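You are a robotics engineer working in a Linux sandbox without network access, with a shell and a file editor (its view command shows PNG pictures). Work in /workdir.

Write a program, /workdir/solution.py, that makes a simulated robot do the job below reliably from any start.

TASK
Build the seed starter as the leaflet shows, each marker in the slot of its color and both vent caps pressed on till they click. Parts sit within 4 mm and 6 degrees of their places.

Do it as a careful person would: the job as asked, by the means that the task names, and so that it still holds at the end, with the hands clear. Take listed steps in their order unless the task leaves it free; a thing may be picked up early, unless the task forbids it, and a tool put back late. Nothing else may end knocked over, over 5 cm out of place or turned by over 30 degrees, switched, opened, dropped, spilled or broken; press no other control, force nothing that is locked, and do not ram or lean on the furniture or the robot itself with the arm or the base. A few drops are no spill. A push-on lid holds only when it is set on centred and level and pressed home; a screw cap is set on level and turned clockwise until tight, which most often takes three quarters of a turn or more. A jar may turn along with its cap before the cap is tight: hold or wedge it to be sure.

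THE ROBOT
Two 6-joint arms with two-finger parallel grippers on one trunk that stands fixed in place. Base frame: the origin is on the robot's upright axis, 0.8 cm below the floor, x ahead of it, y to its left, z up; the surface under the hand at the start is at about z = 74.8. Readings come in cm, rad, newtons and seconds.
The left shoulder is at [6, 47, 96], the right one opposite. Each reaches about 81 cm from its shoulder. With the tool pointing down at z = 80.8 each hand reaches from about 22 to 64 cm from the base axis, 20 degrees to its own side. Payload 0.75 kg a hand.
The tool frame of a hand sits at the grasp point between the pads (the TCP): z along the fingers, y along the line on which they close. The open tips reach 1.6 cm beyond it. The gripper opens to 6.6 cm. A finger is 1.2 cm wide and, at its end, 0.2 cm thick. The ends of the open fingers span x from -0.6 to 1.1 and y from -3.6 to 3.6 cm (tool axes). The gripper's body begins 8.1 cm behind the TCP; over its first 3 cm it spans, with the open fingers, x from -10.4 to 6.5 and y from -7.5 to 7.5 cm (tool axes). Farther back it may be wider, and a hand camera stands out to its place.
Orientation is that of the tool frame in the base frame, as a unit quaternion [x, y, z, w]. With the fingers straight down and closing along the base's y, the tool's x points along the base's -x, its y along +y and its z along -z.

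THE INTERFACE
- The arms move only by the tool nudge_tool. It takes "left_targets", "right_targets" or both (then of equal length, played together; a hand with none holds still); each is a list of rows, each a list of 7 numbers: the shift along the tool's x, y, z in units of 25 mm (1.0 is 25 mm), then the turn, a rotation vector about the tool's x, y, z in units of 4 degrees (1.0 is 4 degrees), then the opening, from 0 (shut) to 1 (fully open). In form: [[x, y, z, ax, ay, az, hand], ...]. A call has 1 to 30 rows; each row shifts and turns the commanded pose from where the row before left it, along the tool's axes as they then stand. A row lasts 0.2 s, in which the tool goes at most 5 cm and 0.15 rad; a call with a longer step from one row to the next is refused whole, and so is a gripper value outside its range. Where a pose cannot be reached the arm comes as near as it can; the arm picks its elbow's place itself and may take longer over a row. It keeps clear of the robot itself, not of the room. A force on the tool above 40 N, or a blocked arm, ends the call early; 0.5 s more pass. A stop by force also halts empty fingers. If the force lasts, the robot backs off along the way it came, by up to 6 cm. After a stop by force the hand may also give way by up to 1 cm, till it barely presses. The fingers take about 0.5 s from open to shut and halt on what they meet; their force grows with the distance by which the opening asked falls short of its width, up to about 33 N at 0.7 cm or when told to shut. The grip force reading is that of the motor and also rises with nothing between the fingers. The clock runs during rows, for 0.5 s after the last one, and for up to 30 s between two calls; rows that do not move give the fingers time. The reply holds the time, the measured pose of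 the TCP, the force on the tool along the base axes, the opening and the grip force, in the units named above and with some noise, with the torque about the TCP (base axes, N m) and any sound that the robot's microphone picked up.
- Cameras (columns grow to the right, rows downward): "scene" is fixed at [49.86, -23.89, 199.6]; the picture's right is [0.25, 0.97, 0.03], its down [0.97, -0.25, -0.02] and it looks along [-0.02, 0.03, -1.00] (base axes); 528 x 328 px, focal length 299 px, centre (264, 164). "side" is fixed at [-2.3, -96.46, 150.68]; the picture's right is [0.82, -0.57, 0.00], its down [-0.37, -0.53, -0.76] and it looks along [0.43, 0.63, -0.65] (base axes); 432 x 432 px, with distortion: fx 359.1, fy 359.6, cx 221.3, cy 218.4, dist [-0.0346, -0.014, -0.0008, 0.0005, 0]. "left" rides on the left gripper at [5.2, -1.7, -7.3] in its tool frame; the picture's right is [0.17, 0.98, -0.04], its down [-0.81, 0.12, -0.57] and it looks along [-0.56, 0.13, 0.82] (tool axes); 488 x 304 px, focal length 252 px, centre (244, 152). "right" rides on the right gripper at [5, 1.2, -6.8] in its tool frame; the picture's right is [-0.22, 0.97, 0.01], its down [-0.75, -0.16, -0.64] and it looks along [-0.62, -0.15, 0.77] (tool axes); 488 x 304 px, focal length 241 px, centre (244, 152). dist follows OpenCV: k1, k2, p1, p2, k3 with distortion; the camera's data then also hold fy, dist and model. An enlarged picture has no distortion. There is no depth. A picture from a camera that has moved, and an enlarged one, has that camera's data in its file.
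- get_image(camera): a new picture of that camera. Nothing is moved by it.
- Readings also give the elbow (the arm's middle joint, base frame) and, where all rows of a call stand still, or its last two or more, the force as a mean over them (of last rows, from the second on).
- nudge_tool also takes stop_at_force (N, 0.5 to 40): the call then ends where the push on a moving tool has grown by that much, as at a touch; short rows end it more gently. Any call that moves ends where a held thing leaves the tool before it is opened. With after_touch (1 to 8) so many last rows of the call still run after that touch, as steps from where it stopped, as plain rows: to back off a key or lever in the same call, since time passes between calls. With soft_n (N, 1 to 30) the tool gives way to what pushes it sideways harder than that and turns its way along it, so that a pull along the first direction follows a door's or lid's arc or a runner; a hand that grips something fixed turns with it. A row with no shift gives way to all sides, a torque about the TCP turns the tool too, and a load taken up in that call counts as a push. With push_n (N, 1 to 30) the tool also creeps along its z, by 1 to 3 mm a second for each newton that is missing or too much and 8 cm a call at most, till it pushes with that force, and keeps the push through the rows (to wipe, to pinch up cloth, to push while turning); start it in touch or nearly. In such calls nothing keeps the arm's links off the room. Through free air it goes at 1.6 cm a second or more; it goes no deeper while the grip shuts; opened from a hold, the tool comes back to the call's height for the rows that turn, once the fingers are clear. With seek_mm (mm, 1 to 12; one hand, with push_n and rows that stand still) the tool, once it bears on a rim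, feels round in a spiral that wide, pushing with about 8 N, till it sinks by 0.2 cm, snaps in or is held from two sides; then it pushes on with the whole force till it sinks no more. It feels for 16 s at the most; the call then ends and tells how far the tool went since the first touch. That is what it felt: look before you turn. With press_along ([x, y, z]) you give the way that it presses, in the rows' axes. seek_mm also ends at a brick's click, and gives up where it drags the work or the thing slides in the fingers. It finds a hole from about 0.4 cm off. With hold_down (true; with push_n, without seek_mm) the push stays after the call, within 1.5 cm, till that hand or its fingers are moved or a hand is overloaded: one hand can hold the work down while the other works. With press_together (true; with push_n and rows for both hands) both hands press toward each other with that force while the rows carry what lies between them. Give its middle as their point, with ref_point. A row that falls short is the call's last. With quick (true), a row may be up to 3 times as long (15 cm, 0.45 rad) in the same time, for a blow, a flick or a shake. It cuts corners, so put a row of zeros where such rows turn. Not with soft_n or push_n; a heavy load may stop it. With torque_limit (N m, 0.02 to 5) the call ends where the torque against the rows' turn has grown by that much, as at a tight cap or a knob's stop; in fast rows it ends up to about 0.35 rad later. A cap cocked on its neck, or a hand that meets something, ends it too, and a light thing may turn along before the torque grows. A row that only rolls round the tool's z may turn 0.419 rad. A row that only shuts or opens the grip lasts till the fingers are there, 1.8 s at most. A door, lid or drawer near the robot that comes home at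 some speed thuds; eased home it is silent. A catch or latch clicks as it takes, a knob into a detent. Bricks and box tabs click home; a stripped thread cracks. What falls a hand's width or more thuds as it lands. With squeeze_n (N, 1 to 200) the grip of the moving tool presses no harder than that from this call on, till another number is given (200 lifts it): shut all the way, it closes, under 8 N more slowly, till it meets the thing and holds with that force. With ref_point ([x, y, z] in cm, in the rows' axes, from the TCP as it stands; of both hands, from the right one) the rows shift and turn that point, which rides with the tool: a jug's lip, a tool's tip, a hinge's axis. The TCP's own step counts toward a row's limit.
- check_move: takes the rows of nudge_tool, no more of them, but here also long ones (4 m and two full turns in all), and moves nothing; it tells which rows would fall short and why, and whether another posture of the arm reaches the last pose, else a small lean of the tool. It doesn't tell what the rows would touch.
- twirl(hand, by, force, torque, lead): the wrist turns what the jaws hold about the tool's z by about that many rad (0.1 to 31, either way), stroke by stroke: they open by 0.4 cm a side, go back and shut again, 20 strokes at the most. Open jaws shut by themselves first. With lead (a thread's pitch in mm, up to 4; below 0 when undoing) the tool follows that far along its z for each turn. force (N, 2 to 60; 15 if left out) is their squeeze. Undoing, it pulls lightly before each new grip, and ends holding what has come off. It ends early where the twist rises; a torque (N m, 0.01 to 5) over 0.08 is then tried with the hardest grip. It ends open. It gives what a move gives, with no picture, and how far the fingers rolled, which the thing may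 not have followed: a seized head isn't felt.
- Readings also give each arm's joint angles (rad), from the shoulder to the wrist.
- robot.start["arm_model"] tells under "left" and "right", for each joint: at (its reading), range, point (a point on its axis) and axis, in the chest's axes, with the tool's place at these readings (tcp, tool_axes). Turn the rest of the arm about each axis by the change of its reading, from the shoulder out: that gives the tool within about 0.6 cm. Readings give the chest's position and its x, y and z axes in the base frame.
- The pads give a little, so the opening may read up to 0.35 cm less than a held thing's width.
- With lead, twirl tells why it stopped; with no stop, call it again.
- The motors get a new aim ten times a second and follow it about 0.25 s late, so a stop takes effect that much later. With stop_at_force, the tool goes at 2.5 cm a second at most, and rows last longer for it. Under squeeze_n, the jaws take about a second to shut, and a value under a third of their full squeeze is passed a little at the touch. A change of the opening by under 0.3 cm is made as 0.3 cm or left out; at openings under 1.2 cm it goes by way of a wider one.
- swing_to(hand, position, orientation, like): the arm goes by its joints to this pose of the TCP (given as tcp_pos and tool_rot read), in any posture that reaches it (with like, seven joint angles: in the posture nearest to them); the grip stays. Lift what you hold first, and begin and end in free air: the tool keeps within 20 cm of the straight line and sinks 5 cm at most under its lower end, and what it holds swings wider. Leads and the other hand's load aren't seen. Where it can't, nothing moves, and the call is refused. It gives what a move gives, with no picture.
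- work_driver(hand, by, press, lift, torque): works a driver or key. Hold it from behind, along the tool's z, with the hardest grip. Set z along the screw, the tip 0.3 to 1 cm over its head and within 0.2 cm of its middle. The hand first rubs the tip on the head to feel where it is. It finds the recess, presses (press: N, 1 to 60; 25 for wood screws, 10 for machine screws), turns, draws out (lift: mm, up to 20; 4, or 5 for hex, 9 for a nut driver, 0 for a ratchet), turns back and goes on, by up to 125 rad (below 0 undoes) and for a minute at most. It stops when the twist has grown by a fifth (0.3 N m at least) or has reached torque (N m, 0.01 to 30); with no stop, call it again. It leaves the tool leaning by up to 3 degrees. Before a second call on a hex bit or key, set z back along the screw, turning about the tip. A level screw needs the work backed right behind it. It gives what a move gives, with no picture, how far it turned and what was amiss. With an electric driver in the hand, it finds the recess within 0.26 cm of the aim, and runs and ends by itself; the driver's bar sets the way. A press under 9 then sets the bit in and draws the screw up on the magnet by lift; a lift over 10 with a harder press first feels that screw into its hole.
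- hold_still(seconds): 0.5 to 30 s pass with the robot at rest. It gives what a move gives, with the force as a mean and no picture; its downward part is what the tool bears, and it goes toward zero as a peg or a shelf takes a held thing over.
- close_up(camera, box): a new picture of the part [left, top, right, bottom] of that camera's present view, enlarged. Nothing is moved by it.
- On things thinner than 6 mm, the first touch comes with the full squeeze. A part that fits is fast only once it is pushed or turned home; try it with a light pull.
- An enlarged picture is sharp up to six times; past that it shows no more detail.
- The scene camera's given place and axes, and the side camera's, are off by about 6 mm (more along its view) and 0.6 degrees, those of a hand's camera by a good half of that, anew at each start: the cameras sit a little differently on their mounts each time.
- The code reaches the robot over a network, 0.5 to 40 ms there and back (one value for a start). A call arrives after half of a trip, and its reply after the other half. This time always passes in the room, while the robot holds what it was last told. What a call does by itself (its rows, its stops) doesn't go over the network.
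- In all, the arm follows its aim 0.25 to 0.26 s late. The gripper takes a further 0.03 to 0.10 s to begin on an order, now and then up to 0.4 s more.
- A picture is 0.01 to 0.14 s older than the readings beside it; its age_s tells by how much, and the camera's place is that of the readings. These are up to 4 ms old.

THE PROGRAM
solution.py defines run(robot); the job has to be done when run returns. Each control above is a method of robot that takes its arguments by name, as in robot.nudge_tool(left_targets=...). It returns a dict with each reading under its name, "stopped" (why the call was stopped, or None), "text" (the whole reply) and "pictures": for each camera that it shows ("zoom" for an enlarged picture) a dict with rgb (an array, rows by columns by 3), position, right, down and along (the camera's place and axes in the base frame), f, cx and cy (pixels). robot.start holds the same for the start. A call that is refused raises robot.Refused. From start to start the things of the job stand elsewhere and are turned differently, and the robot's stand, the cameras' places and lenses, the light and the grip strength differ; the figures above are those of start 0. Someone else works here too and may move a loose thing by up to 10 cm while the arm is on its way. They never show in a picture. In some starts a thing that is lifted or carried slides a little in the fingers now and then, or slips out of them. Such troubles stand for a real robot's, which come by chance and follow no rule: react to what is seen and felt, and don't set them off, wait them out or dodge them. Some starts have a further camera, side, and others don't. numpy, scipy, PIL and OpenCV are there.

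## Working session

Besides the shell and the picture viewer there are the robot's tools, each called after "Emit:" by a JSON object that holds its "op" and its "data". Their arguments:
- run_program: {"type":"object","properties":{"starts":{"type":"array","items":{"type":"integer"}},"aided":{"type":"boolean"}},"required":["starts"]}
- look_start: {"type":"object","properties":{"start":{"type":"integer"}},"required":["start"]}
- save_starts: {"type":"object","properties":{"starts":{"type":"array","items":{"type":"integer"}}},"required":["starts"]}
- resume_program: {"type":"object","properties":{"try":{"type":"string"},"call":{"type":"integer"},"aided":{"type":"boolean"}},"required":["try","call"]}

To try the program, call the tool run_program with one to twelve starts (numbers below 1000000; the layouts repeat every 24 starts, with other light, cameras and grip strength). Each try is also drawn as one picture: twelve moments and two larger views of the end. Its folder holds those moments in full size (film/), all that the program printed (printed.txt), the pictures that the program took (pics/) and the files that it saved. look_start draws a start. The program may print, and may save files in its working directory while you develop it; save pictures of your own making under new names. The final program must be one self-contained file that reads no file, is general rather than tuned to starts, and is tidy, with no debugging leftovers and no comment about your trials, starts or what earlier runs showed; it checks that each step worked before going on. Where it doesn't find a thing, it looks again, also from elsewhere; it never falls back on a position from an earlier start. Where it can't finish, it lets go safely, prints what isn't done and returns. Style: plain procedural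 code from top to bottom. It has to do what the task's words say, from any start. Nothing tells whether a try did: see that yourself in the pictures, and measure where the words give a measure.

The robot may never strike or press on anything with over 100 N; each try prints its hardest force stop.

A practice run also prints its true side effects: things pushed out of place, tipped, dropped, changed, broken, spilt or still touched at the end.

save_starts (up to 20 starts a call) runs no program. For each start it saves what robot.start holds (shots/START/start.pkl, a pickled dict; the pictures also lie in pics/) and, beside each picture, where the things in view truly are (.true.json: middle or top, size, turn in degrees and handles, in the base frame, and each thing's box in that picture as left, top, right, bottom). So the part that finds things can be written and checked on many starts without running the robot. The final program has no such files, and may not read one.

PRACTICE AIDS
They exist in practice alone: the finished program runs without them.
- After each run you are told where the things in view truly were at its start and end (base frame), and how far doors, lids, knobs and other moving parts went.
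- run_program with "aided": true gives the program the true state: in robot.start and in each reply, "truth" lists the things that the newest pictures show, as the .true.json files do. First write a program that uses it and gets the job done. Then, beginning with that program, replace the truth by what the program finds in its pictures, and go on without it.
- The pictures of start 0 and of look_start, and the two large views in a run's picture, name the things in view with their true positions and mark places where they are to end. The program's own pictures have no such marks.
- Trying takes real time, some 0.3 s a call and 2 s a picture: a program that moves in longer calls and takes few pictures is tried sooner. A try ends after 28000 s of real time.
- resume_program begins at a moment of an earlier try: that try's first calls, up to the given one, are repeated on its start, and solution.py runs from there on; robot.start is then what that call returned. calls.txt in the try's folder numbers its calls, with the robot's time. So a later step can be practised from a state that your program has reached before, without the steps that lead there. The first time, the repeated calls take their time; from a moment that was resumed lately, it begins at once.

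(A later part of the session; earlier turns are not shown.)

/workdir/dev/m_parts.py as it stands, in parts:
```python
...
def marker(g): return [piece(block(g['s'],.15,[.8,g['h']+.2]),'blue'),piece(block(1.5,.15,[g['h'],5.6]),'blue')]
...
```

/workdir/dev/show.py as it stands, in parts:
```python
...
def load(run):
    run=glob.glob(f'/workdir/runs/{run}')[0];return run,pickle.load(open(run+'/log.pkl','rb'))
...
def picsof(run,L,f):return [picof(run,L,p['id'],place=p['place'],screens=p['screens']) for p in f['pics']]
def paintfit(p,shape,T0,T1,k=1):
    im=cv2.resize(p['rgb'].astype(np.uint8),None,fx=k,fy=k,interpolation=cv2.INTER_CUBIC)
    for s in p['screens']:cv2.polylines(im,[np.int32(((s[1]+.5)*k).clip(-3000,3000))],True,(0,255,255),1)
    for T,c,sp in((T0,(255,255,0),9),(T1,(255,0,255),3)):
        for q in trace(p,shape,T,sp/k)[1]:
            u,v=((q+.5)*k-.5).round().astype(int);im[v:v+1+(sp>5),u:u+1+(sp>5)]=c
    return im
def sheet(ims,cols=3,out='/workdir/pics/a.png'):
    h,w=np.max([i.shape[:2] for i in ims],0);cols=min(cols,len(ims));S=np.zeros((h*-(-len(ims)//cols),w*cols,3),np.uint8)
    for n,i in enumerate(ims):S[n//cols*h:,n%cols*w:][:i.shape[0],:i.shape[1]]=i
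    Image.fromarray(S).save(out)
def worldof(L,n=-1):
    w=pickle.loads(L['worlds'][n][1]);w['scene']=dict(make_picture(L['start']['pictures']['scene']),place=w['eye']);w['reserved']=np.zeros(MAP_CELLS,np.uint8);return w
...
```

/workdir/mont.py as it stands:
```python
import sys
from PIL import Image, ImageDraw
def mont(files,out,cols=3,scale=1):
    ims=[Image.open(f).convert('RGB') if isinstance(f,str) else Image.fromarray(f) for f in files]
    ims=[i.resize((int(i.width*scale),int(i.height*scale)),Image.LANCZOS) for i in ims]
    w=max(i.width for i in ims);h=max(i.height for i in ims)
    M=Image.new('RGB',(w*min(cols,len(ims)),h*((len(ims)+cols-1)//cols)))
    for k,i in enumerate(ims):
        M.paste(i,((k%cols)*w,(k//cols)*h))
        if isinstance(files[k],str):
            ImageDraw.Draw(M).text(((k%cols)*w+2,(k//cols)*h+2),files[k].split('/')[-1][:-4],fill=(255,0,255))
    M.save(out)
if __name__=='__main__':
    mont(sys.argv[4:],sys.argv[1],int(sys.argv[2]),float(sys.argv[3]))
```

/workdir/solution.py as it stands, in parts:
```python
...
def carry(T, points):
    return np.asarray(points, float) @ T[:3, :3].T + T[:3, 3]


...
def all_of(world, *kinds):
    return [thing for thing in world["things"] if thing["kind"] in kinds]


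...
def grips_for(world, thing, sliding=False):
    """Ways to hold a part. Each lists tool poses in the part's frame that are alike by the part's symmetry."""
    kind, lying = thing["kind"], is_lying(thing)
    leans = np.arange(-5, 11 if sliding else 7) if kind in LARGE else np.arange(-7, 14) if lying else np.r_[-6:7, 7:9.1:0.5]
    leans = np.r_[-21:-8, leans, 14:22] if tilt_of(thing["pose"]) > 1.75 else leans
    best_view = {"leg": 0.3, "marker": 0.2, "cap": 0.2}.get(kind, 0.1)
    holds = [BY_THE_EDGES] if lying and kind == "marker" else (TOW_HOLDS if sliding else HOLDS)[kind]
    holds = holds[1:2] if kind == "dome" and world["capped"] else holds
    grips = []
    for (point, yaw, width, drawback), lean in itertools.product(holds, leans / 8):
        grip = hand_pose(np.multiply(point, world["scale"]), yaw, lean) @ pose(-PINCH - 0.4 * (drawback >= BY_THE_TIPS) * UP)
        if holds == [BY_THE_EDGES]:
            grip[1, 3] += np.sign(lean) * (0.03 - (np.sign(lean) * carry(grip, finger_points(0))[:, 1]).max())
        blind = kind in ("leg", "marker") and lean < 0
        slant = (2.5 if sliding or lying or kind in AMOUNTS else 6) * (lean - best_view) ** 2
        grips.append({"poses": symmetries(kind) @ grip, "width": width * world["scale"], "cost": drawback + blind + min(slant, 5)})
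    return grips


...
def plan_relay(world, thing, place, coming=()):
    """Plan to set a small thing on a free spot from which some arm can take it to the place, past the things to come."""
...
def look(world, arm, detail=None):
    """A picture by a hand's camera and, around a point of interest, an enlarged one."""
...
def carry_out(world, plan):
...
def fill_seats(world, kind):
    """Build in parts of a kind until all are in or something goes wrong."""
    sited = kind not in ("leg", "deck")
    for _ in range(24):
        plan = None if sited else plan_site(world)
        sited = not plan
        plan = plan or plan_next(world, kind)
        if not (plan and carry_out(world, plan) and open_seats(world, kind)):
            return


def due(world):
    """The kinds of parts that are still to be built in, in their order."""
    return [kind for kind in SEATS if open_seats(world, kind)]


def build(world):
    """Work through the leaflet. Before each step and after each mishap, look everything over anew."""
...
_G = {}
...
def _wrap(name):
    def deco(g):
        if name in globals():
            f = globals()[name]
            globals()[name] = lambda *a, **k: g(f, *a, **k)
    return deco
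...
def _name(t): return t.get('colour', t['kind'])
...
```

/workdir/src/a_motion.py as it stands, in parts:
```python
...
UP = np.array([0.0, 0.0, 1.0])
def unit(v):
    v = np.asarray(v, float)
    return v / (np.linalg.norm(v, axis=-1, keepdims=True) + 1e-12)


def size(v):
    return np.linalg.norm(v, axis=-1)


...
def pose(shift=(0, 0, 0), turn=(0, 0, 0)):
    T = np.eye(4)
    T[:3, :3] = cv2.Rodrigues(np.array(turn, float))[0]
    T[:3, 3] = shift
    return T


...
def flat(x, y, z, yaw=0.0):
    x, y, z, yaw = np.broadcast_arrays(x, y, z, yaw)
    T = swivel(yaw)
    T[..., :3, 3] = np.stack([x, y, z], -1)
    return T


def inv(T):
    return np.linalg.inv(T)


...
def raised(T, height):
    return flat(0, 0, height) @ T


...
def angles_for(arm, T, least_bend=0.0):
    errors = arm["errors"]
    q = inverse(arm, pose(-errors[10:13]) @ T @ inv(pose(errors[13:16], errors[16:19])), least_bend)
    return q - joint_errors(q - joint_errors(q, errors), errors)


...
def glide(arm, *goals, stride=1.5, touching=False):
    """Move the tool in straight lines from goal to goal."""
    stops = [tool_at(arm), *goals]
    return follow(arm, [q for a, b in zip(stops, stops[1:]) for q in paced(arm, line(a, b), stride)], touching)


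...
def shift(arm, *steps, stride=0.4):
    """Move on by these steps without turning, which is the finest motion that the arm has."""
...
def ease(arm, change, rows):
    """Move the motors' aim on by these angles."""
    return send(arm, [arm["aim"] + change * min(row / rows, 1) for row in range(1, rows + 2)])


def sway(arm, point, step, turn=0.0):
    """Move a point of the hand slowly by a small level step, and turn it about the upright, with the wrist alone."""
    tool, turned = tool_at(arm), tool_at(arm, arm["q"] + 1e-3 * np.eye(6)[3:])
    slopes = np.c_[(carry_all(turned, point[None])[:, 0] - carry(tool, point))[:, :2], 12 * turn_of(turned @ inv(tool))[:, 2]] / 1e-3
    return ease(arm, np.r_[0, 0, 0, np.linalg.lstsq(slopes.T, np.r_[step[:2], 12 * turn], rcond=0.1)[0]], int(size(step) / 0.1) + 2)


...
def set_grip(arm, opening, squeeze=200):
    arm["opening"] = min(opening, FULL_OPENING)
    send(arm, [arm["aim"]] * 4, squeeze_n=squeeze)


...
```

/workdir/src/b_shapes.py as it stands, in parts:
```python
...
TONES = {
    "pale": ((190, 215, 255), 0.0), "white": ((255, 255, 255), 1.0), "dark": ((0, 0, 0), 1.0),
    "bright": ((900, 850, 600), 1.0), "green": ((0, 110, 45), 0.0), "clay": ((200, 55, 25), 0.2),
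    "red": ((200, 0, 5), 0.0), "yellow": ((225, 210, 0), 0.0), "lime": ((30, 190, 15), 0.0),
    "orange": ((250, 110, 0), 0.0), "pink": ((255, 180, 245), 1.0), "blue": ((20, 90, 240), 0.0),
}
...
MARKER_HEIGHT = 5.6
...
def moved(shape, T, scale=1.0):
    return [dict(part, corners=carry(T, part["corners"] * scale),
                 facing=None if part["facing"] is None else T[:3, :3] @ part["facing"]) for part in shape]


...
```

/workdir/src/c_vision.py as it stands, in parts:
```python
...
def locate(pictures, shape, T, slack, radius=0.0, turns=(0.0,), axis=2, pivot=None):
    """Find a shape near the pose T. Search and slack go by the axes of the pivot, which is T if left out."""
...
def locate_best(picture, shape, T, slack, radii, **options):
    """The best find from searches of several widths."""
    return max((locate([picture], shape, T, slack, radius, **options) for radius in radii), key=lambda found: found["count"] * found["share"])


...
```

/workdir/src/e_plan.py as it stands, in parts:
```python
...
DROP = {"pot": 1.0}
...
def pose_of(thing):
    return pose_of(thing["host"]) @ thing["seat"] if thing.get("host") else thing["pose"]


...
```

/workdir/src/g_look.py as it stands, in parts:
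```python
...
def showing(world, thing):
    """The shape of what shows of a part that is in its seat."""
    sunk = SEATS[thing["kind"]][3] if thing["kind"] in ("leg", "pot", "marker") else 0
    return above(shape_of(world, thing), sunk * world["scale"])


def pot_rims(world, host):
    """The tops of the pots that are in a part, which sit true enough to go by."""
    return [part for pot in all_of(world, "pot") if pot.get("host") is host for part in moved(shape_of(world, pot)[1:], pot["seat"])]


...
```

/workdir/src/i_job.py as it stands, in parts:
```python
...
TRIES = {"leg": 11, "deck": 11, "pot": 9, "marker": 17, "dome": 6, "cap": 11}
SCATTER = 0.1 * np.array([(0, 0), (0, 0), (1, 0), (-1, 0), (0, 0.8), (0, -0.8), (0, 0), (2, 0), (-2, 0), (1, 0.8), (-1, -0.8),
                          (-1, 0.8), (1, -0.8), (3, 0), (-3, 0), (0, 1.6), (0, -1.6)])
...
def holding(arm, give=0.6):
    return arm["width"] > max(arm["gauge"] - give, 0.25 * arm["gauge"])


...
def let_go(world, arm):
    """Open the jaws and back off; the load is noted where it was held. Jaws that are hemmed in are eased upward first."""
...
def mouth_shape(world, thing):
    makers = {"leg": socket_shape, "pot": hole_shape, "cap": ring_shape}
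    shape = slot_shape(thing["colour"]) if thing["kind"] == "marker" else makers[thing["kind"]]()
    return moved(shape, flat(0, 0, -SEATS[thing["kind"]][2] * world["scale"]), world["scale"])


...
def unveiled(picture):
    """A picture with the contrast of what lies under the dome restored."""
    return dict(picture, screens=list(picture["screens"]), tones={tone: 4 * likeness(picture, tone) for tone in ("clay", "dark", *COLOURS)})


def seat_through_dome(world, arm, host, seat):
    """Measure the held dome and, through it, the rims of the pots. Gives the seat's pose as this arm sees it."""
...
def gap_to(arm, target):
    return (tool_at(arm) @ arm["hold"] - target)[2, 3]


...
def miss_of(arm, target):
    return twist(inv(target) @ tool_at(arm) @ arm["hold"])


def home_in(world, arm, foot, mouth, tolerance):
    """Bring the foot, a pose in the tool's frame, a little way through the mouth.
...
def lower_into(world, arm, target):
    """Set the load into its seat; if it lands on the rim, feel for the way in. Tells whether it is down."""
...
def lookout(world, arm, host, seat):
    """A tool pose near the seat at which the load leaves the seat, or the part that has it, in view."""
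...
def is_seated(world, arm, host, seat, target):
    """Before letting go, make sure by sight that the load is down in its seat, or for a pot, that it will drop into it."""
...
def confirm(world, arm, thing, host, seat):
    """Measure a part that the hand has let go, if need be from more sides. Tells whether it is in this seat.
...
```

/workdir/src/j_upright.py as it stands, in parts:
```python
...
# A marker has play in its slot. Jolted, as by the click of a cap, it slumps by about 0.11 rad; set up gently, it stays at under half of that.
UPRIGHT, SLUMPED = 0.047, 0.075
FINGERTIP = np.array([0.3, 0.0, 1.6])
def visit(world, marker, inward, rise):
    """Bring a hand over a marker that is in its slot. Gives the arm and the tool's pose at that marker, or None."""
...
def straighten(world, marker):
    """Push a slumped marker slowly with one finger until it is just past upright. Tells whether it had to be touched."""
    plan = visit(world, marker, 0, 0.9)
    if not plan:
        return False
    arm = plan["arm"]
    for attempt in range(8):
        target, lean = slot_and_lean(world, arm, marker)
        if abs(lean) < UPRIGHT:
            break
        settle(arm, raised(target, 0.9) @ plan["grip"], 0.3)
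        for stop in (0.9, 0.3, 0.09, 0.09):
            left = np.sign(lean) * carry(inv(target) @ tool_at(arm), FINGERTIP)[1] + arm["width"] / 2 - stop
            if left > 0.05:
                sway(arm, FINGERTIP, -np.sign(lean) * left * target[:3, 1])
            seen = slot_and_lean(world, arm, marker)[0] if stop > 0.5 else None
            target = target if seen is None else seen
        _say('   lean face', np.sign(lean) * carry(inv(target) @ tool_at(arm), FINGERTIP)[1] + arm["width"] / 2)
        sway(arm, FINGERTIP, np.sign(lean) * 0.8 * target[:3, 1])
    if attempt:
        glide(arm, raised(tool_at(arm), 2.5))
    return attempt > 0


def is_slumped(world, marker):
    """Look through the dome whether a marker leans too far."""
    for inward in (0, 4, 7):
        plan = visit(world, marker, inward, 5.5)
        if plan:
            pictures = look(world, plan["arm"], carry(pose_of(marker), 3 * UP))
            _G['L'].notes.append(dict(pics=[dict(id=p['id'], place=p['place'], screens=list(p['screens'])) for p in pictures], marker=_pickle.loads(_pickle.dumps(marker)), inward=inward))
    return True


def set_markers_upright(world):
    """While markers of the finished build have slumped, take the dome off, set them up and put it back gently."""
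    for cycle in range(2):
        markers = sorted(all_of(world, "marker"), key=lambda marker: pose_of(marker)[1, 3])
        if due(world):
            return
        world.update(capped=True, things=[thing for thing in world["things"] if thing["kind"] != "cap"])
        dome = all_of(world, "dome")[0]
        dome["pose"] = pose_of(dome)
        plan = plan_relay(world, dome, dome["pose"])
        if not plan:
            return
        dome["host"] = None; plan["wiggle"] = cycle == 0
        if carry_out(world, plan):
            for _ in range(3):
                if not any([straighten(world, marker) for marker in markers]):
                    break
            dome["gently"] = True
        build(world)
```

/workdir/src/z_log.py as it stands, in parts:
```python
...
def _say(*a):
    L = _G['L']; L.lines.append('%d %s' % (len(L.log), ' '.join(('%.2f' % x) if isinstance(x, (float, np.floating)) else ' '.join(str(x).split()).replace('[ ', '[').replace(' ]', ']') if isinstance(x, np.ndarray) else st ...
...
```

```bash
cd /workdir && cat > /tmp/q.py <<'E'
import sys;sys.path.insert(0,'/workdir/dev')
from show import *
run,L=load('060_start118')
for i in (0,197,364):
    for c in L['log'][i:]:
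        t=c.get('r',{}).get('truth')
        if t:
            for x in t:
                if 'marker' in x['name'] or 'deck' in x['name']:print({k:v for k,v in x.items() if k not in('box',)})
            break
    print()
E
python3 /tmp/q.py; ls runs | tail -20; ls -t dev | head -12
```

```text
{'name': 'deck leg', 'centre': [52.4, -0.8, 77.8], 'size': [1.4, 1.4, 5.1], 'yaw': -128.0, 'tilt': 0, 'foot_top_z': [75.3, 80.4]}
{'name': 'deck leg', 'centre': [32.8, -11.7, 77.8], 'size': [1.4, 1.4, 5.1], 'yaw': 74.0, 'tilt': 1, 'foot_top_z': [75.3, 80.4]}
{'name': 'deck leg', 'centre': [31.5, -4.7, 77.8], 'size': [1.4, 1.4, 5.1], 'yaw': 163.0, 'tilt': 0, 'foot_top_z': [75.3, 80.4]}
{'name': 'deck leg', 'centre': [53.7, -7.8, 77.9], 'size': [1.4, 1.4, 5.1], 'yaw': -147.0, 'tilt': 1, 'foot_top_z': [75.3, 80.4]}
{'name': 'pot deck', 'centre': [42.6, -6.2, 80.5], 'size': [24.7, 17.8, 2.6], 'yaw': -169.0, 'tilt': 0, 'foot_top_z': [79.2, 81.8]}
{'name': 'tomato marker', 'centre': [50.6, -12.1, 82.5], 'size': [3.0, 0.3, 5.5], 'yaw': -169.0, 'tilt': 6, 'foot_top_z': [79.7, 85.2]}
{'name': 'squash marker', 'centre': [44.0, -12.9, 82.5], 'size': [3.0, 0.3, 5.5], 'yaw': -169.0, 'tilt': 6, 'foot_top_z': [79.7, 85.2]}
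{'name': 'basil marker', 'centre': [37.5, -14.6, 82.5], 'size': [3.0, 0.3, 5.5], 'yaw': -169.0, 'tilt': 6, 'foot_top_z': [79.7, 85.2]}
{'name': 'carrot marker', 'centre': [47.9, 1.8, 82.5], 'size': [3.0, 0.3, 5.5], 'yaw': -169.0, 'tilt': 6, 'foot_top_z': [79.7, 85.2]}
{'name': 'radish marker', 'centre': [41.4, 0.6, 82.5], 'size': [3.0, 0.3, 5.5], 'yaw': -169.0, 'tilt': 6, 'foot_top_z': [79.7, 85.2]}

{'name': 'deck leg', 'centre': [52.4, -0.8, 77.8], 'size': [1.4, 1.4, 5.1], 'yaw': -126.0, 'tilt': 0, 'foot_top_z': [75.3, 80.4]}
{'name': 'deck leg', 'centre': [31.5, -4.7, 77.8], 'size': [1.4, 1.4, 5.1], 'yaw': 164.0, 'tilt': 0, 'foot_top_z': [75.3, 80.4]}
{'name': 'deck leg', 'centre': [53.7, -7.7, 77.8], 'size': [1.4, 1.4, 5.1], 'yaw': -143.0, 'tilt': 0, 'foot_top_z': [75.3, 80.4]}
{'name': 'pot deck', 'centre': [42.5, -6.1, 80.5], 'size': [24.7, 17.8, 2.6], 'yaw': -169.0, 'tilt': 0, 'foot_top_z': [79.2, 81.8]}
{'name': 'tomato marker', 'centre': [50.4, -11.9, 82.5], 'size': [3.0, 0.3, 5.5], 'yaw': -171.0, 'tilt': 0, 'foot_top_z': [79.7, 85.2]}
{'name': 'squash marker', 'centre': [43.9, -13.1, 82.5], 'size': [3.0, 0.3, 5.5], 'yaw': -169.0, 'tilt': 0, 'foot_top_z': [79.7, 85.2]}
{'name': 'basil marker', 'centre': [37.2, -14.3, 82.5], 'size': [3.0, 0.3, 5.5], 'yaw': -170.0, 'tilt': 2, 'foot_top_z': [79.7, 85.3]}
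{'name': 'carrot marker', 'centre': [47.8, 2.2, 82.5], 'size': [3.0, 0.3, 5.5], 'yaw': -169.0, 'tilt': 1, 'foot_top_z': [79.7, 85.2]}
{'name': 'radish marker', 'centre': [41.2, 0.8, 82.5], 'size': [3.0, 0.3, 5.5], 'yaw': -169.0, 'tilt': 1, 'foot_top_z': [79.7, 85.2]}

{'name': 'deck leg', 'centre': [52.4, -0.7, 77.8], 'size': [1.4, 1.4, 5.1], 'yaw': -126.0, 'tilt': 0, 'foot_top_z': [75.3, 80.4]}
{'name': 'deck leg', 'centre': [53.8, -7.7, 77.8], 'size': [1.4, 1.4, 5.1], 'yaw': -143.0, 'tilt': 0, 'foot_top_z': [75.3, 80.4]}
{'name': 'pot deck', 'centre': [42.5, -6.1, 80.5], 'size': [24.7, 17.8, 2.6], 'yaw': -169.0, 'tilt': 0, 'foot_top_z': [79.2, 81.8]}
{'name': 'tomato marker', 'centre': [50.4, -11.9, 82.5], 'size': [3.0, 0.3, 5.5], 'yaw': -171.0, 'tilt': 0, 'foot_top_z': [79.7, 85.2]}
{'name': 'squash marker', 'centre': [43.9, -13.1, 82.5], 'size': [3.0, 0.3, 5.5], 'yaw': -169.0, 'tilt': 0, 'foot_top_z': [79.7, 85.2]}
{'name': 'basil marker', 'centre': [37.2, -14.2, 82.5], 'size': [3.0, 0.3, 5.5], 'yaw': -170.0, 'tilt': 2, 'foot_top_z': [79.7, 85.2]}
{'name': 'carrot marker', 'centre': [47.8, 1.9, 82.5], 'size': [3.0, 0.3, 5.5], 'yaw': -169.0, 'tilt': 6, 'foot_top_z': [79.7, 85.2]}
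{'name': 'radish marker', 'centre': [41.3, 0.8, 82.5], 'size': [3.0, 0.3, 5.5], 'yaw': -169.0, 'tilt': 0, 'foot_top_z': [79.7, 85.2]}
{'name': 'aster marker', 'centre': [34.6, -0.4, 82.5], 'size': [3.0, 0.3, 5.5], 'yaw': -169.0, 'tilt': 0, 'foot_top_z': [79.7, 85.2]}

049_start114
049_start115
049_start116
049_start117
050_start112
051_start112
052_start112
052_start118
052_start119
052_start120
052_start121
052_start122
053_start118
054_start118
055_start118
056_start118
057_start118
058_start118
059_start118
060_start118
tilts.py
e1.py
dd.py
sw.py
leaf.py
bites.py
ends.py
slidstat.py
opens.py
domeoff.py
wch.py
vis0.py
```

```bash
cd /workdir && ls runs/052_start118 | head -20; cat > /tmp/q.py <<'E'
import sys;sys.path.insert(0,'/workdir/dev')
from show import *
from collections import Counter
for d in sorted(glob.glob('/workdir/runs/*/log.pkl')):
    try:L=pickle.load(open(d,'rb'))
    except Exception as e:continue
    if not isinstance(L,dict) or 'log' not in L:continue
    C=Counter()
    for c in L['log']:
        t=c.get('r',{}).get('truth')
        if not t:continue
        dk=[x for x in t if x['name']=='pot deck']
        if not dk or dk[0]['tilt']:continue
        for x in t:
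            if x['name'].endswith('marker') and abs(x['foot_top_z'][0]-dk[0]['foot_top_z'][0]-.5)<.15 and x['centre'][2]>80:C[x['tilt']]+=1
    if sum(C.values())>50:print(d.split('/')[-2],sorted(C.items()))
E
timeout 500 python3 /tmp/q.py
```

```text
calls.txt
film
film.png
log.pkl
pics
printed.txt
solution.py
trace.txt
030_start1 [(0, 92), (1, 1), (2, 21), (6, 951), (7, 10)]
030_start10 [(0, 97), (1, 1), (2, 1), (3, 1), (4, 1), (5, 4), (6, 759), (7, 176)]
030_start8 [(0, 287), (1, 1), (2, 41), (3, 3), (6, 1208), (7, 8), (8, 33)]
044_start74 [(0, 44), (1, 1), (3, 24), (6, 960), (7, 27)]
044_start80 [(0, 123), (1, 11), (2, 22), (3, 1), (4, 1), (6, 580), (7, 15), (8, 49), (10, 265)]
044_start82 [(0, 99), (1, 44), (2, 41), (6, 656), (7, 68)]
044_start84 [(0, 106), (1, 33), (2, 1), (3, 3), (6, 816), (7, 19)]
054_start118 [(0, 298), (1, 35), (2, 4), (3, 4), (4, 136), (5, 11), (6, 1133), (7, 14)]
055_start118 [(0, 1), (1, 3), (2, 102), (3, 4), (4, 2), (5, 1), (6, 2476), (7, 28)]
056_start118 [(0, 2), (1, 19), (2, 303), (3, 222), (6, 1038), (7, 4)]
057_start118 [(0, 24), (1, 258), (2, 506), (3, 23), (4, 12), (6, 1284)]
058_start118 [(0, 26), (1, 125), (2, 195), (3, 156), (4, 6), (5, 5), (6, 467)]
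059_start118 [(0, 616), (1, 329), (2, 517), (3, 74), (4, 6), (5, 11), (6, 949), (7, 13)]
060_start118 [(0, 760), (1, 272), (2, 255), (3, 5), (4, 2), (5, 8), (6, 499), (7, 3)]
```

```bash
cd /workdir && cat > /tmp/q.py <<'E'
import sys;sys.path.insert(0,'/workdir/dev')
from show import *
run,L=load('059_start118')
ims=[]
N=[n for n in L['notes'] if 'inward' in n]
print(len(N),[(n['marker']['colour'],n['inward']) for n in N])
for inward in (0,4,7):
  for n in N[:18]:
    if n['inward']!=inward:continue
    p=picsof(run,L,n)[1]
    ims.append(cv2.putText(cv2.resize(p['rgb'].astype(np.uint8)[:,60:428],None,fx=.7,fy=.7,interpolation=cv2.INTER_AREA),n['marker']['colour']+str(inward),(3,14),0,.5,(255,0,0),1))
sheet(ims,6)
E
python3 /tmp/q.py
```

```text
16 [('lime', 0), ('lime', 4), ('lime', 7), ('yellow', 0), ('yellow', 7), ('red', 0), ('red', 4), ('red', 7), ('blue', 0), ('blue', 4), ('blue', 7), ('pink', 0), ('pink', 7), ('orange', 0), ('orange', 4), ('orange', 7)]
```

View /workdir/pics/a.png

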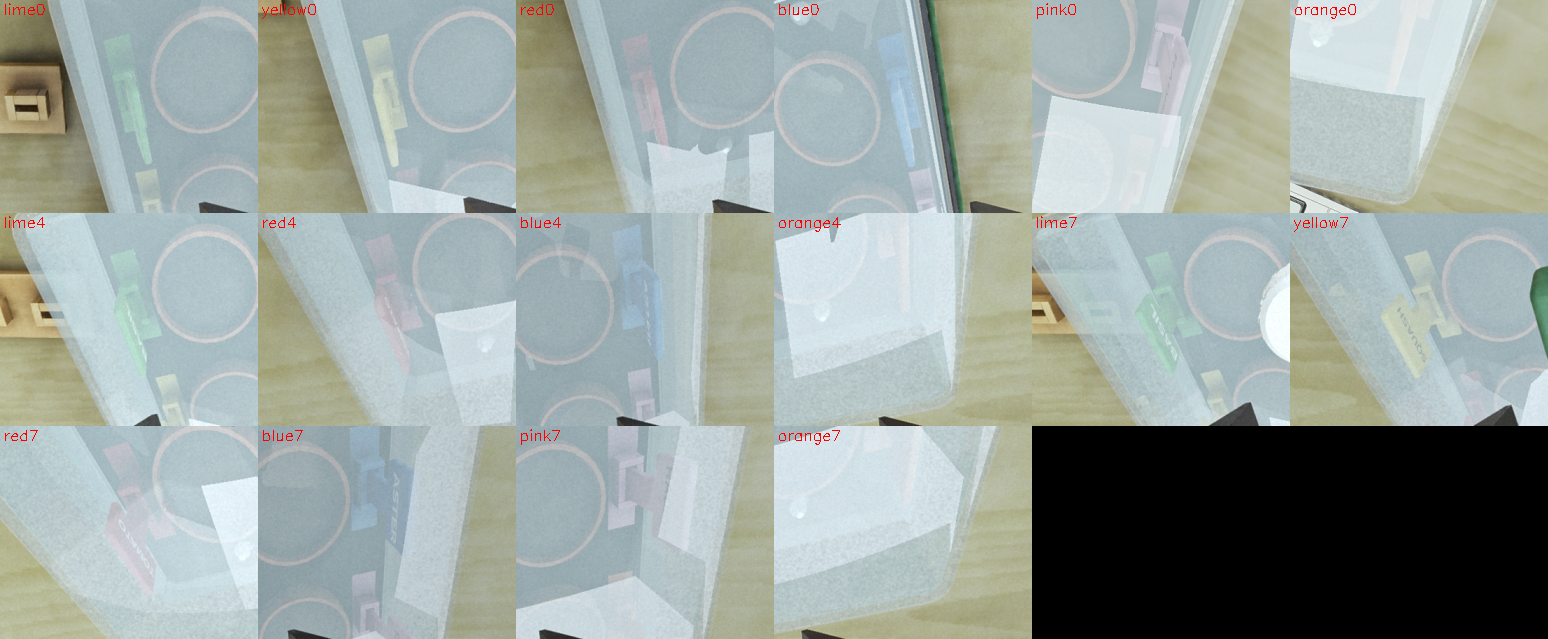

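```bash
cd /workdir && cat dev/dims.py | head -20; cat > dev/veil.py <<'E'
import sys;sys.path.insert(0,'/workdir/dev')
from show import *
run,L=load(sys.argv[1].replace('_','_start'))
w=worldof(L);ims=[]
def chroma(p,tone,g=60):
    rgb=cv2.GaussianBlur(p['rgb'],(0,0),.8);c=np.array(TONES[tone][0],float)
    return dict(p,tones={tone:rgb@np.float32(unit(c-c.mean())/g)})
for n in [n for n in L['notes'] if 'inward' in n][:18]:
    m=n['marker'];host=m['host'];wide,near=picsof(run,L,n)
    w['things']=[dict(t,host=host) if t['kind']=='pot' else t for t in w['things']]
    f=locate_best(unveiled(wide),pot_rims(w,host),pose_of(host),(0.4,0.4,0.05,0.002,0.002,0.002),(0,0.7))
    T=f['pose']@m['seat'];o=[]
    for p in unveiled(near),chroma(near,m['colour']):
        S={l:mouth_shape(w,m)[:2]+moved(showing(w,m),pose(.6*UP,(l,0,0))@pose(-.6*UP)) for l in (-.11,-.04,0,.04,.11)}
        F={l:locate([p],s,T,(.15,.15,.05,.005,.005,.01),.4) for l,s in S.items()}
        o.append(' '.join('%2d'%(100*x['share']) for x in F.values()))
    l=max(F,key=lambda l:F[l]['share'])
    print(m['colour'][:3],n['inward'],'%.2f'%f['share'],' | '.join(o))
    ims.append(cv2.resize(paintfit(near,S[l],T,F[l]['pose'])[:,100:388],None,fx=.85,fy=.85,interpolation=cv2.INTER_AREA))
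sheet(ims,6)
E
python3 dev/veil.py 059_118
```

```text
import os;os.environ['OMP_NUM_THREADS']=os.environ['OPENBLAS_NUM_THREADS']='1'
import sys,glob,json,pickle;sys.path[:0]=['/workdir/dev','/workdir']
for _f in sorted(glob.glob('/workdir/src/[a-y]_*.py')): exec(compile(open(_f).read(),_f,'exec'))
from PIL import Image
from mont import mont
np.set_printoptions(precision=3,suppress=True,linewidth=170)
def loadpic(f):
    d=json.load(open(f[:-3]+'json'));d['rgb']=np.array(Image.open(f).convert('RGB'));return make_picture(d)
def scaled(shape,s): return [dict(p,corners=p['corners']*s) for p in shape]
def draw(pic,items,k=1):
    im=cv2.resize(pic['rgb'].astype(np.uint8),None,fx=k,fy=k,interpolation=cv2.INTER_CUBIC)
    for shape,T in items:
        for p in trace(pic,shape,T,4/k)[1]:
            u,v=((p+.5)*k-.5).round().astype(int);im[v,u]=(255,0,255)
    return im
def refine(build,g,free,views,s,slack=(2,2,2,.1,.1,.1),rounds=(8,5,3,2),sig=.3,anchor=None):
    """views: list of [pictures, T, scale?]"""
    g=dict(g);g0=np.array([g[k] for k in free])
    for reach in rounds:
        obs=[]
lim 0 0.55 92 59 61 54 45 | 82 50 56 39 38
lim 4 0.52 87 45 47 45 43 | 78 42 36 36 35
lim 7 0.55 82 41 44 46 41 | 79 39 39 42 35
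yel 0 0.39 58 68 100 100 52 | 57 67 98 97 50
yel 7 0.52 47 67 83 71 42 | 43 66 83 71 43
red 0 0.57 98 67 74 74 56 | 95 65 68 54 50
red 4 0.52 97 60 51 52 51 | 86 48 42 42 40
red 7 0.45 83 49 35 42 39 | 81 38 38 38 35
blu 0 0.57 59 75 97 69 57 | 56 79 98 95 58
blu 4 0.54 64 48 87 72 61 | 42 45 81 78 50
blu 7 0.57 43 61 81 62 40 | 42 61 79 59 42
pin 0 0.28 91 44 62 51 53 | 68 32 38 39 38
pin 7 0.54 91 54 55 53 58 | 58 39 37 37 37
ora 0 0.44  9 27 72 79 98 |  9 24 71 76 96
ora 4 0.39 16 16 17 53 76 | 12 13 14 51 66
ora 7 0.42 25 21 23 23 72 | 18 18 17 17 63
```

```bash
cd /workdir && ./ed <<'E'
ed('i', ('    if plan.get("wiggle"):','    done = glide(arm, pose(2.6'), '',
 ('def drop_into(','def lookout('), '''def ease_into(world, arm, host, seat, target):
    """Lower the dome round the markers without jolting the deck, till it hangs just over its seat. Tells whether it has got there."""
    if not home_in(world, arm, arm["hold"], raised(target, MARKER_HEIGHT * world["scale"] + 1.2), 0.12):
        return False
    for height in (5.5, 4.5, 3.5, 2.5, 1.8, 1.3):
        if not ease(arm, angles_for(arm, raised(target, height) @ inv(arm["hold"])) - arm["q"], 4) or not holding(arm):
            return False
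        if height in (4.5, 1.3):
            target = seat_through_dome(world, arm, host, seat)
        if gap_to(arm, target) > height + 1:
            return False
    _say('   lean stage', (miss_of(arm, target) * [1, 1, 1, 8.5, 12, 12]), arm["width"])
    set_grip(arm, 0.0, 3)
    for step in range(10):
        target = seat_through_dome(world, arm, host, seat)
        _say('   lean step', (miss_of(arm, target) * [1, 1, 1, 8.5, 12, 12]))
        if gap_to(arm, target) < 0.33 or not holding(arm):
            return True
        for attempt in range(8):
            miss = miss_of(arm, target)
            if size(miss[[0, 1, 5]] * [1, 1, 10]) < 0.09 + 0.005 * attempt or miss[2] < 0.9:
                break
            sway(arm, arm["hold"][:3, 3], -0.7 * target[:3, :2] @ miss[:2], -0.7 * miss[5])
        shift(arm, -0.2 * UP, stride=0.1)
    set_grip(arm, 0.0)
    return False


''',
 ('        dropped = thing.pop(','            done = (confirm('), '''        eased = kind == "dome" and world["capped"] and attempt < 2 and ease_into(world, arm, host, seat, target)
        if eased or not holding(arm) or (lower_into(world, arm, target @ flat(x, y, 0)) and is_seated(world, arm, host, seat, target)) or not holding(arm):
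            let_go(world, arm)
            if eased or kind in DROP:
                thing["pose"] = target
''',
 '    for x, y in SCATTER[:TRIES[kind]]:', '    for attempt, (x, y) in enumerate(SCATTER[:TRIES[kind]]):')
E
sed -n '/^def let_go/,/^def side_views/p' src/i_job.py | head -5
```

```text
def let_go(world, arm):
    """Open the jaws and back off; the load is noted where it was held. Jaws that are hemmed in are eased upward first."""
    thing, width = arm["load"], jaw_width(arm)
    relax(arm)
    if thing:
```

```bash
cd /workdir && ./ed <<'E'
ed('i', ('        eased = kind ==','            done = (confirm('), '''        gently = kind == "dome" and world["capped"] and attempt < 3
        down = ease_into(world, arm, host, seat, target) if gently else lower_into(world, arm, target @ flat(x, y, 0)) and is_seated(world, arm, host, seat, target)
        if down or not holding(arm):
            let_go(world, arm)
            if gently or kind in DROP:
                thing["pose"] = target
''',
'''        if gap_to(arm, target) < 0.33 or not holding(arm):
            return True
''','''        if gap_to(arm, target) < 0.33 or not holding(arm):
            set_grip(arm, arm["gauge"] + 1.2)
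            _say('   lean dropped')
            return True
''',
'till it hangs just over its seat. Tells whether it has got there.','and release it just over its seat. Tells whether it has got there.',
'''    sited = kind not in ("leg", "deck")
''','''    sited = kind not in ("leg", "deck")
    if kind == "dome":
        set_markers_upright(world)
''')
ed('e','''    holds = holds[1:2] if kind == "dome" and world["capped"] else holds
''','''    holds = [holds[world.get("hold", 1)]] if kind == "dome" and world["capped"] and not sliding else holds
''')
ed('j','(0.9, 0.3, 0.09, 0.09)','(0.9, 0.3, 0.13, 0.13)')
s=open('src/j_upright.py').read()
s=s[:s.index('def is_slumped')]+'''def seated_markers(world):
    return sorted((marker for marker in all_of(world, "marker") if marker.get("host")), key=lambda marker: pose_of(marker)[1, 3])


def set_markers_upright(world):
    """Go round the markers until none has had to be touched."""
    for _ in range(3):
        if not any([straighten(world, marker) for marker in seated_markers(world)]):
            break


def is_slumped(world, marker):
    """Look through the dome whether a marker leans too far; if it does not show clearly, look from the side."""
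    deck, shares = marker["host"], [(0.6, 0)]
    for inward in (0, 7):
        plan = max(shares)[0] < 0.75 and visit(world, marker, inward, 5.5)
        if plan:
            wide, near = map(unveiled, look(world, plan["arm"], carry(pose_of(marker), 3 * UP)))
            T = locate_best(wide, pot_rims(world, deck), pose_of(deck), (0.4, 0.4, 0.05, 0.002, 0.002, 0.002), (0, 0.7))["pose"] @ marker["seat"]
            for lean in (-0.11, -0.04, 0, 0.04, 0.11):
                shape = mouth_shape(world, marker)[:2] + moved(showing(world, marker), pose(0.6 * UP, (lean, 0, 0)) @ pose(-0.6 * UP))
                shares.append((locate([near], shape, T, (0.15, 0.15, 0.05, 0.005, 0.005, 0.01), 0.4)["share"], abs(lean)))
    _say('   lean veil', _name(marker), *['%.0f' % (100 * share) for share, _ in shares[1:]])
    return max(shares)[1] > UPRIGHT


def finish(world):
    """While markers of the finished build have slumped, set the dome aside and build it in again. Gives those that are still slumped."""
    for attempt in range(7):
        slumped = [] if due(world) else [marker for marker in seated_markers(world) if is_slumped(world, marker)]
        if not slumped or attempt == 6:
            return slumped
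        world.update(capped=True, things=[thing for thing in world["things"] if thing["kind"] != "cap"])
        dome = all_of(world, "dome")[0]
        dome["pose"] = pose_of(dome)
        plan = plan_relay(world, dome, dome["pose"])
        if not plan:
            return slumped
        dome["host"] = None
        carry_out(world, plan)
        build(world)


'''
open('src/j_upright.py','w').write(s.replace('UPRIGHT, SLUMPED = 0.047, 0.075','UPRIGHT = 0.047'))
ed('y','set_markers_upright(world)','finish(world)')
E
cat > dev/force.py <<'E'
_G['n'] = 0
@_wrap('is_slumped')
def _(f, world, marker):
    r = f(world, marker); k = _G['n'] // 6; _G['n'] += 1; world['hold'] = (1, 0, 1, 0)[k % 4]
    return k < 4
E
./mke; cat dev/force.py >> solution.py
cat > tl2 <<'E'
#!/bin/bash
/workdir/tl "$@" | awk '/^ [a-z]+ [lr]/{n+=gsub(/face/,"face");m++;if(match($0,/<[0-9]+>[^<]*$/))s=substr($0,RSTART,8);next}{if(m)print "visits",m,"pushes",n,s;m=n=0;print}END{if(m)print "visits",m,"pushes",n,s}' | sed -E 's/;[0-9]+ /;/g; s/veil (\w)\w*/\1/g; s/step //g; s/(confirm [.0-9]*) [^;]*\| /\1 /; s/-?\.0?0? /0 /g; s/bite [^;]*;//; s/ \| *$//'
E
```

```text
(no output)
```

Emit:
{"op": "resume_program", "data": {"try": "052_start112", "call": 797, "aided": true}}

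```text
start 112: the program ran to its end; ended at 2120 s after 755 calls; force stops 0; side effects: none; picture: runs/061_start112/film.png
truly, at the start (base frame, cm): water reservoir middle [48.6, -4.9, 75.2], turned -85.0 degrees; deck leg middle [63.6, 0.6, 76.3], turned 168.0 degrees; deck leg middle [37.2, -53.7, 76.3], turned -131.0 degrees; deck leg middle [31.8, -17.8, 76.3], turned 145.0 degrees; deck leg middle [41.0, -55.6, 76.3], turned 141.0 degrees; pot deck middle [57.0, 24.2, 75.0], turned -88.0 degrees; sown pot middle [33.0, 3.2, 76.8], turned 5.0 degrees; tomato marker middle [36.1, -41.0, 77.2], turned -86.0 degrees; sown pot middle [32.2, -4.4, 76.8], turned 46.0 degrees; squash marker middle [35.3, -28.9, 77.2], turned -86.0 degrees; sown pot middle [40.7, 35.9, 76.8], turned 20.0 degrees; basil marker middle [36.4, -49.2, 77.2], turned -86.0 degrees; sown pot middle [39.9, 11.7, 76.8], turned -60.0 degrees; carrot marker middle [35.6, -32.9, 77.2], turned -86.0 degrees; sown pot middle [38.5, 22.6, 76.8], turned 162.0 degrees; radish marker middle [36.1, -45.1, 77.2], turned -86.0 degrees
truly, at the end (base frame, cm): water reservoir middle [45.9, -5.8, 75.2], turned -108.0 degrees; deck leg middle [52.3, 3.1, 76.7], turned 107.0 degrees; deck leg middle [45.7, 5.2, 76.7], turned -9.0 degrees; deck leg middle [39.4, -14.6, 76.7], turned 159.0 degrees; deck leg middle [46.0, -16.8, 76.7], turned -170.0 degrees; pot deck middle [45.9, -5.7, 79.3], turned -108.0 degrees; sown pot middle [49.1, -6.8, 77.1], turned -45.0 degrees; tomato marker middle [54.5, -1.6, 81.2], turned 72.0 degrees; sown pot middle [47.3, -13.0, 77.1], turned 45.0 degrees; squash marker middle [52.3, -7.8, 81.2], turned -108.0 degrees; sown pot middle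 [40.6, -10.9, 77.1], turned -148.0 degrees; basil marker middle [50.5, -14.1, 81.2], turned -108.0 degrees; sown pot middle [51.2, -0.6, 77.1], turned -80.0 degrees; carrot marker middle [41.3, 2.7, 81.2], turned -109.0 degrees; sown pot middle [44.6, 1.6, 77.1], turned 145.0 degrees; radish marker middle [39.1, -3.5, 81.2], turned -108.0 degrees
The seed starter is built.
```

Emit:
{"op": "resume_program", "data": {"try": "052_start119", "call": 774, "aided": true}}

```text
start 119: the program ran to its end; ended at 2586 s after 1085 calls; force stops 0; side effects: none; picture: runs/062_start119/film.png
truly, at the start (base frame, cm): water reservoir middle [47.9, -6.3, 75.7], turned -73.0 degrees; deck leg middle [31.0, -11.3, 76.7], turned 14.0 degrees; deck leg middle [64.5, -20.8, 76.7], turned 66.0 degrees; deck leg middle [60.5, -23.8, 76.7], turned 4.0 degrees; deck leg middle [36.3, -21.8, 76.7], turned -172.0 degrees; pot deck middle [65.6, 28.2, 75.5], turned -86.0 degrees; sown pot middle [46.9, 18.0, 77.2], turned 72.0 degrees; tomato marker middle [35.4, -37.4, 77.6], turned -108.0 degrees; sown pot middle [47.2, 27.9, 77.2], turned 21.0 degrees; squash marker middle [39.1, -26.1, 77.6], turned -108.0 degrees; sown pot middle [30.1, 23.5, 77.2], turned 88.0 degrees; basil marker middle [32.7, -44.8, 77.6], turned -108.0 degrees; sown pot middle [32.1, 15.4, 77.2], turned 174.0 degrees; carrot marker middle [37.8, -29.9, 77.6], turned -108.0 degrees; sown pot middle [32.8, -0.7, 77.2], turned 68.0 degrees; radish marker middle [33.9, -41.1, 77.6], turned -108.0 degrees
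truly, at the end (base frame, cm): water reservoir middle [44.9, -4.8, 75.6], turned -106.0 degrees; deck leg middle [38.8, -13.6, 77.1], turned -61.0 degrees; deck leg middle [44.4, 5.9, 77.1], turned 101.0 degrees; deck leg middle [50.9, 4.0, 77.1], turned 30.0 degrees; deck leg middle [45.4, -15.5, 77.1], turned -114.0 degrees; pot deck middle [44.9, -4.8, 79.6], turned -105.0 degrees; sown pot middle [50.0, 0.6, 77.5], turned 66.0 degrees; tomato marker middle [53.1, -0.4, 81.5], turned -105.0 degrees; sown pot middle [41.7, -3.8, 77.5], turned 5.0 degrees; squash marker middle [51.4, -6.6, 81.5], turned -105.0 degrees; sown pot middle [43.4, 2.4, 77.5], turned 84.0 degrees; basil marker middle [49.9, -12.8, 81.5], turned -105.0 degrees; sown pot middle [48.3, -5.6, 77.5], turned -79.0 degrees; carrot marker middle [40.3, 3.2, 81.5], turned -105.0 degrees; sown pot middle [46.6, -11.8, 77.5], turned 66.0 degrees; radish marker middle [38.5, -2.9, 81.5], turned -105.0 degrees
The seed starter is built.
```

```bash
cd /workdir && ./tl2 061_112; echo; ./tl2 062_119
```

```text
1 <66666>;
visits 7 pushes 0 
PICK dome r;set_down ok;
visits 12 pushes 7 <01103>;
PICK dome r;stage [.13 -.04 1.68 -.01 -.09 .03] 4.18;[.15 -.05 1.69 -.04 -.11 .03];[-.03 -.02 1.32 .01 -.07 -.03];[.08 -.05 1.34 0 -.11 -.02];[-.05 .01 1.18 .02 -.05 .04];[-.03 .02 1.18 .04 -.05 .04];[.03 0 10 .02 -.08 .07];[-.07 -.13 .74 -.14 0 .07];[0 -.19 .75 -.17 -.02 .07];[.05 -.21 .74 -.19 -.04 .06];[.08 -.23 .73 -.19 -.04 .05];bite [.28 .02 -.66];stage [-.13 .05 1.73 .06 .02 -.05] 4.18;[-.08 .03 1.72 .06 0 -.04];[.04 -.04 1.63 .05 -.02 -.03];[.03 -.04 1.42 .07 .04 -.05];[.28 -.18 1.42 .03 -.06 -.01];[.06 -.14 1.03 .03 .01 .02];[.21 -.03 .63 .08 -.03 .03];[.14 0 .3 .08 -.02 .03];dropped;confirm .90 
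visits 7 pushes 0 <01103>;
PICK dome r;<02206>;set_down ok;
visits 12 pushes 1 <02202>;
PICK dome r;stage [-.14 -.05 1.48 .01 .07 .02] 1.48;[-.03 -.1 1.3 0 .05 .02];[-.02 -.11 1.04 -.01 .01 .03];[-.07 -.09 .91 -.01 .02 .03];[-.17 .05 .82 .02 .04 .03];[-.13 .02 .54 .01 .02 .03];[-.07 -.01 .24 -.01 -.03 .04];<06602> dropped;confirm .98 
visits 7 pushes 0 <02202>;
PICK dome r;<06603>;set_down ok;
visits 12 pushes 3 <02102> 
PICK dome r;stage [-.18 -.04 1.92 .06 .12 -.05] 4.18;[-.1 -.11 2.03 .02 .07 -.07];[-.11 .07 1.98 .07 .06 .1];[-.08 .04 1.75 .07 .05 .1];[-.03 .03 1.75 .07 .04 .02];[-.07 .05 1.58 .07 .02 .01];[-.16 .07 1.46 .07 .05 .01];[.04 -.04 .84 .05 .01 -.01];[.01 -.03 .73 .05 .01 -.];<02002>;[.07 -.07 .36 .04 0 .];<02102>;[-.03 -.03 .32 .06 .04 .];<03102> dropped;confirm .82 
visits 7 pushes 0 <02102> 
PICK dome r;<03002>;<03102>;set_down ok;
visits 12 pushes 1 <01102> 
PICK dome r;stage [.06 -.06 1.22 -.01 -.04 .04] 1.48;[-.33 .12 .79 .06 .12 .05];<06002>;[-.34 .15 .69 .1 .11 .07];<06102>;[-.22 .08 .72 .08 .1 .07];<06002>;[-.12 .05 .74 .08 .09 .07];[-.09 .03 .75 .11 .15 .08];<06004>;[-.02 -.02 .28 .06 0 .09];dropped;confirm .96 
visits 7 pushes 0 <01102> 

1 <66666>;
visits 6 pushes 0 
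PICK dome r;set_down ok;
visits 12 pushes 6 <10210> 
PICK dome r;stage [-.04 .04 1.45 .03 .05 .] 4.06;[0 .06 1.42 .03 .04 .];[.26 -.05 .87 .02 -.05 .04];[.18 0 .88 .04 -.01 .04];[.18 -.01 .88 .03 -.02 .04];<00210>;[.19 -.02 .71 .01 -.02 .03];<00260>;[.33 -.13 .7 -.11 -.09 .04];<10260>;[.32 -.12 .69 -.11 -.07 .04];[.31 -.11 .67 -.15 -.12 .04];<61460>;[.15 -.32 .35 -.41 -.02 -.04];<60460>;[.13 -.33 .36 -.42 -.02 -.05];<60660>;bite [-.16 .01 -.55];stage [.16 -.07 1.02 -.02 -.14 .] 4.06;[-.08 .03 1.06 -.01 -.03 .02];[.04 .03 1.02 -.01 -.1 -.01];[-.17 .09 1.03 0 -.01 .03];[-.13 .04 .67 -.03 0 .04];[-.14 .05 .66 -.09 -.01 .04];[-.15 .05 .66 -.09 -.02 .04];[-.19 .07 .66 -.09 -.01 .04];<70760>;[-.25 .11 .65 -.11 -.03 .05];<60660>;[-.29 .16 .63 -.09 -.03 .05];<70760>;[-.27 .19 .62 -.09 -.02 .05];<60660>;bite [-.13 -.06 -.54];stage [-.23 .06 1.46 .02 .03 .08] 4.06;[-.26 .05 1.45 .02 .06 .08];[.15 -.03 1.02 0 -.07 .01];[-.06 .02 .93 .03 .04 .02];[-.08 .02 .92 .02 .05 .04];[-.09 .04 .85 .02 .04 .03];[-.13 .06 .72 .01 .06 .05];[-.2 .08 .69 .01 .09 .06];[-.21 .08 .69 -.02 .1 .08];[-.22 .12 .66 -.04 .07 .09];[-.24 .14 .66 -.04 .08 .09];<70760>;<60660>;bite [-.14 -.11 -.51];<50660>;<60660>;bite [-.23 .1 .04];<17320> felt;<06562>;<06561>;confirm .91 
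visits 6 pushes 0 <10210> 
PICK dome r;<06560>;<66666>;set_down ok;
visits 12 pushes 9 <02011> 
PICK dome r;stage [-.12 -.08 1.47 .01 .1 .15] 1.42;[.19 -.1 1.24 0 -.03 .16];[-.1 .05 1.28 .03 .09 -.08];[.03 .06 1.01 .04 .05 .04];[-.02 .08 1.02 .04 .08 .05];[.06 .04 .8 .03 .07 .02];[-.01 .08 .71 .04 .1 .03];<11063>;[.09 .07 .26 .07 .02 .01];<10066> dropped;<11066>;confirm .92 
visits 6 pushes 0 <02011> 
PICK dome r;<00077>;<00066>;set_down ok;
visits 12 pushes 2 <00022>;
PICK dome r;stage [-.02 -.09 1.53 -.03 -.03 .03] 4.06;[-.01 -.05 1.44 -.03 -.03 .03];[.01 -.05 1.41 -.03 -.05 .03];[.07 -.07 1.28 -.03 -.08 .04];[.03 -.07 1.36 -.03 -.06 .02];[.13 -.11 1.22 -.05 -.12 .03];[.02 -.05 1.03 -.04 -.08 -.01];<00032>;[-.1 .02 .67 -.02 -.05 -.01];[-.03 -.01 .67 -.03 -.08 -.02];[.02 -.03 .51 -.05 -.12 -.02];[-.01 -.01 .16 -.05 -.13 -.04];dropped;confirm .90 
visits 6 pushes 0 <00022>;
PICK dome r;<00643>;set_down ok;
visits 12 pushes 6 <00212>;
PICK dome r;stage [-.18 .04 1.69 0 -.03 .08] 1.42;[-.09 -.08 1.69 -.03 -.05 .05];[.22 -.02 1.95 -.01 -.17 -.02];[.08 -.1 1.73 -.03 -.13 .];[.02 -.15 1.51 -.05 -.15 .02];[.19 -.19 1.49 -.05 -.23 -.];[.04 -.07 1.35 .01 -.2 -.02];[.11 -.11 1.34 0 -.21 -.];[-.03 -.03 1.12 .03 -.17 .02];[-.04 -.03 .9 .03 -.17 -.];[-.09 -.02 .57 .03 -.13 -.06];<00262>;bite [.04 -.07 -.49];stage [-.09 -.24 1.6 -.06 -.1 .12] 1.42;[.02 -.24 1.61 -.06 -.17 .07];[.07 -.01 1.8 .02 -.17 -.02];[.32 -.12 1.8 -.02 -.24 -.02];[.1 -.13 1.41 -.02 -.21 .02];[.07 -.08 1.29 -.01 -.22 .05];[.04 -.1 1.24 -.02 -.21 .09];[-.1 .04 .94 .02 -.17 .05];[.06 -.14 .99 -.04 -.23 -.03];[-.11 .11 .71 .03 -.2 .02];[-.09 .11 .59 .03 -.22 .04];bite [.24 -.01 -.44];stage [-.38 -.11 .94 -.02 .16 .11] 1.42;[-.39 -.15 .93 -.03 .17 .1];[.13 -.07 .95 .03 0 .11];[-.33 .05 .67 .07 .2 -.07];[-.23 0 .6 .06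 .18 -.07];[-.04 -.1 .42 .03 .12 -.09];[-.05 -.11 .22 .02 .11 -.07];<00362> dropped;confirm .94 
visits 7 pushes 0 <00212>;
```

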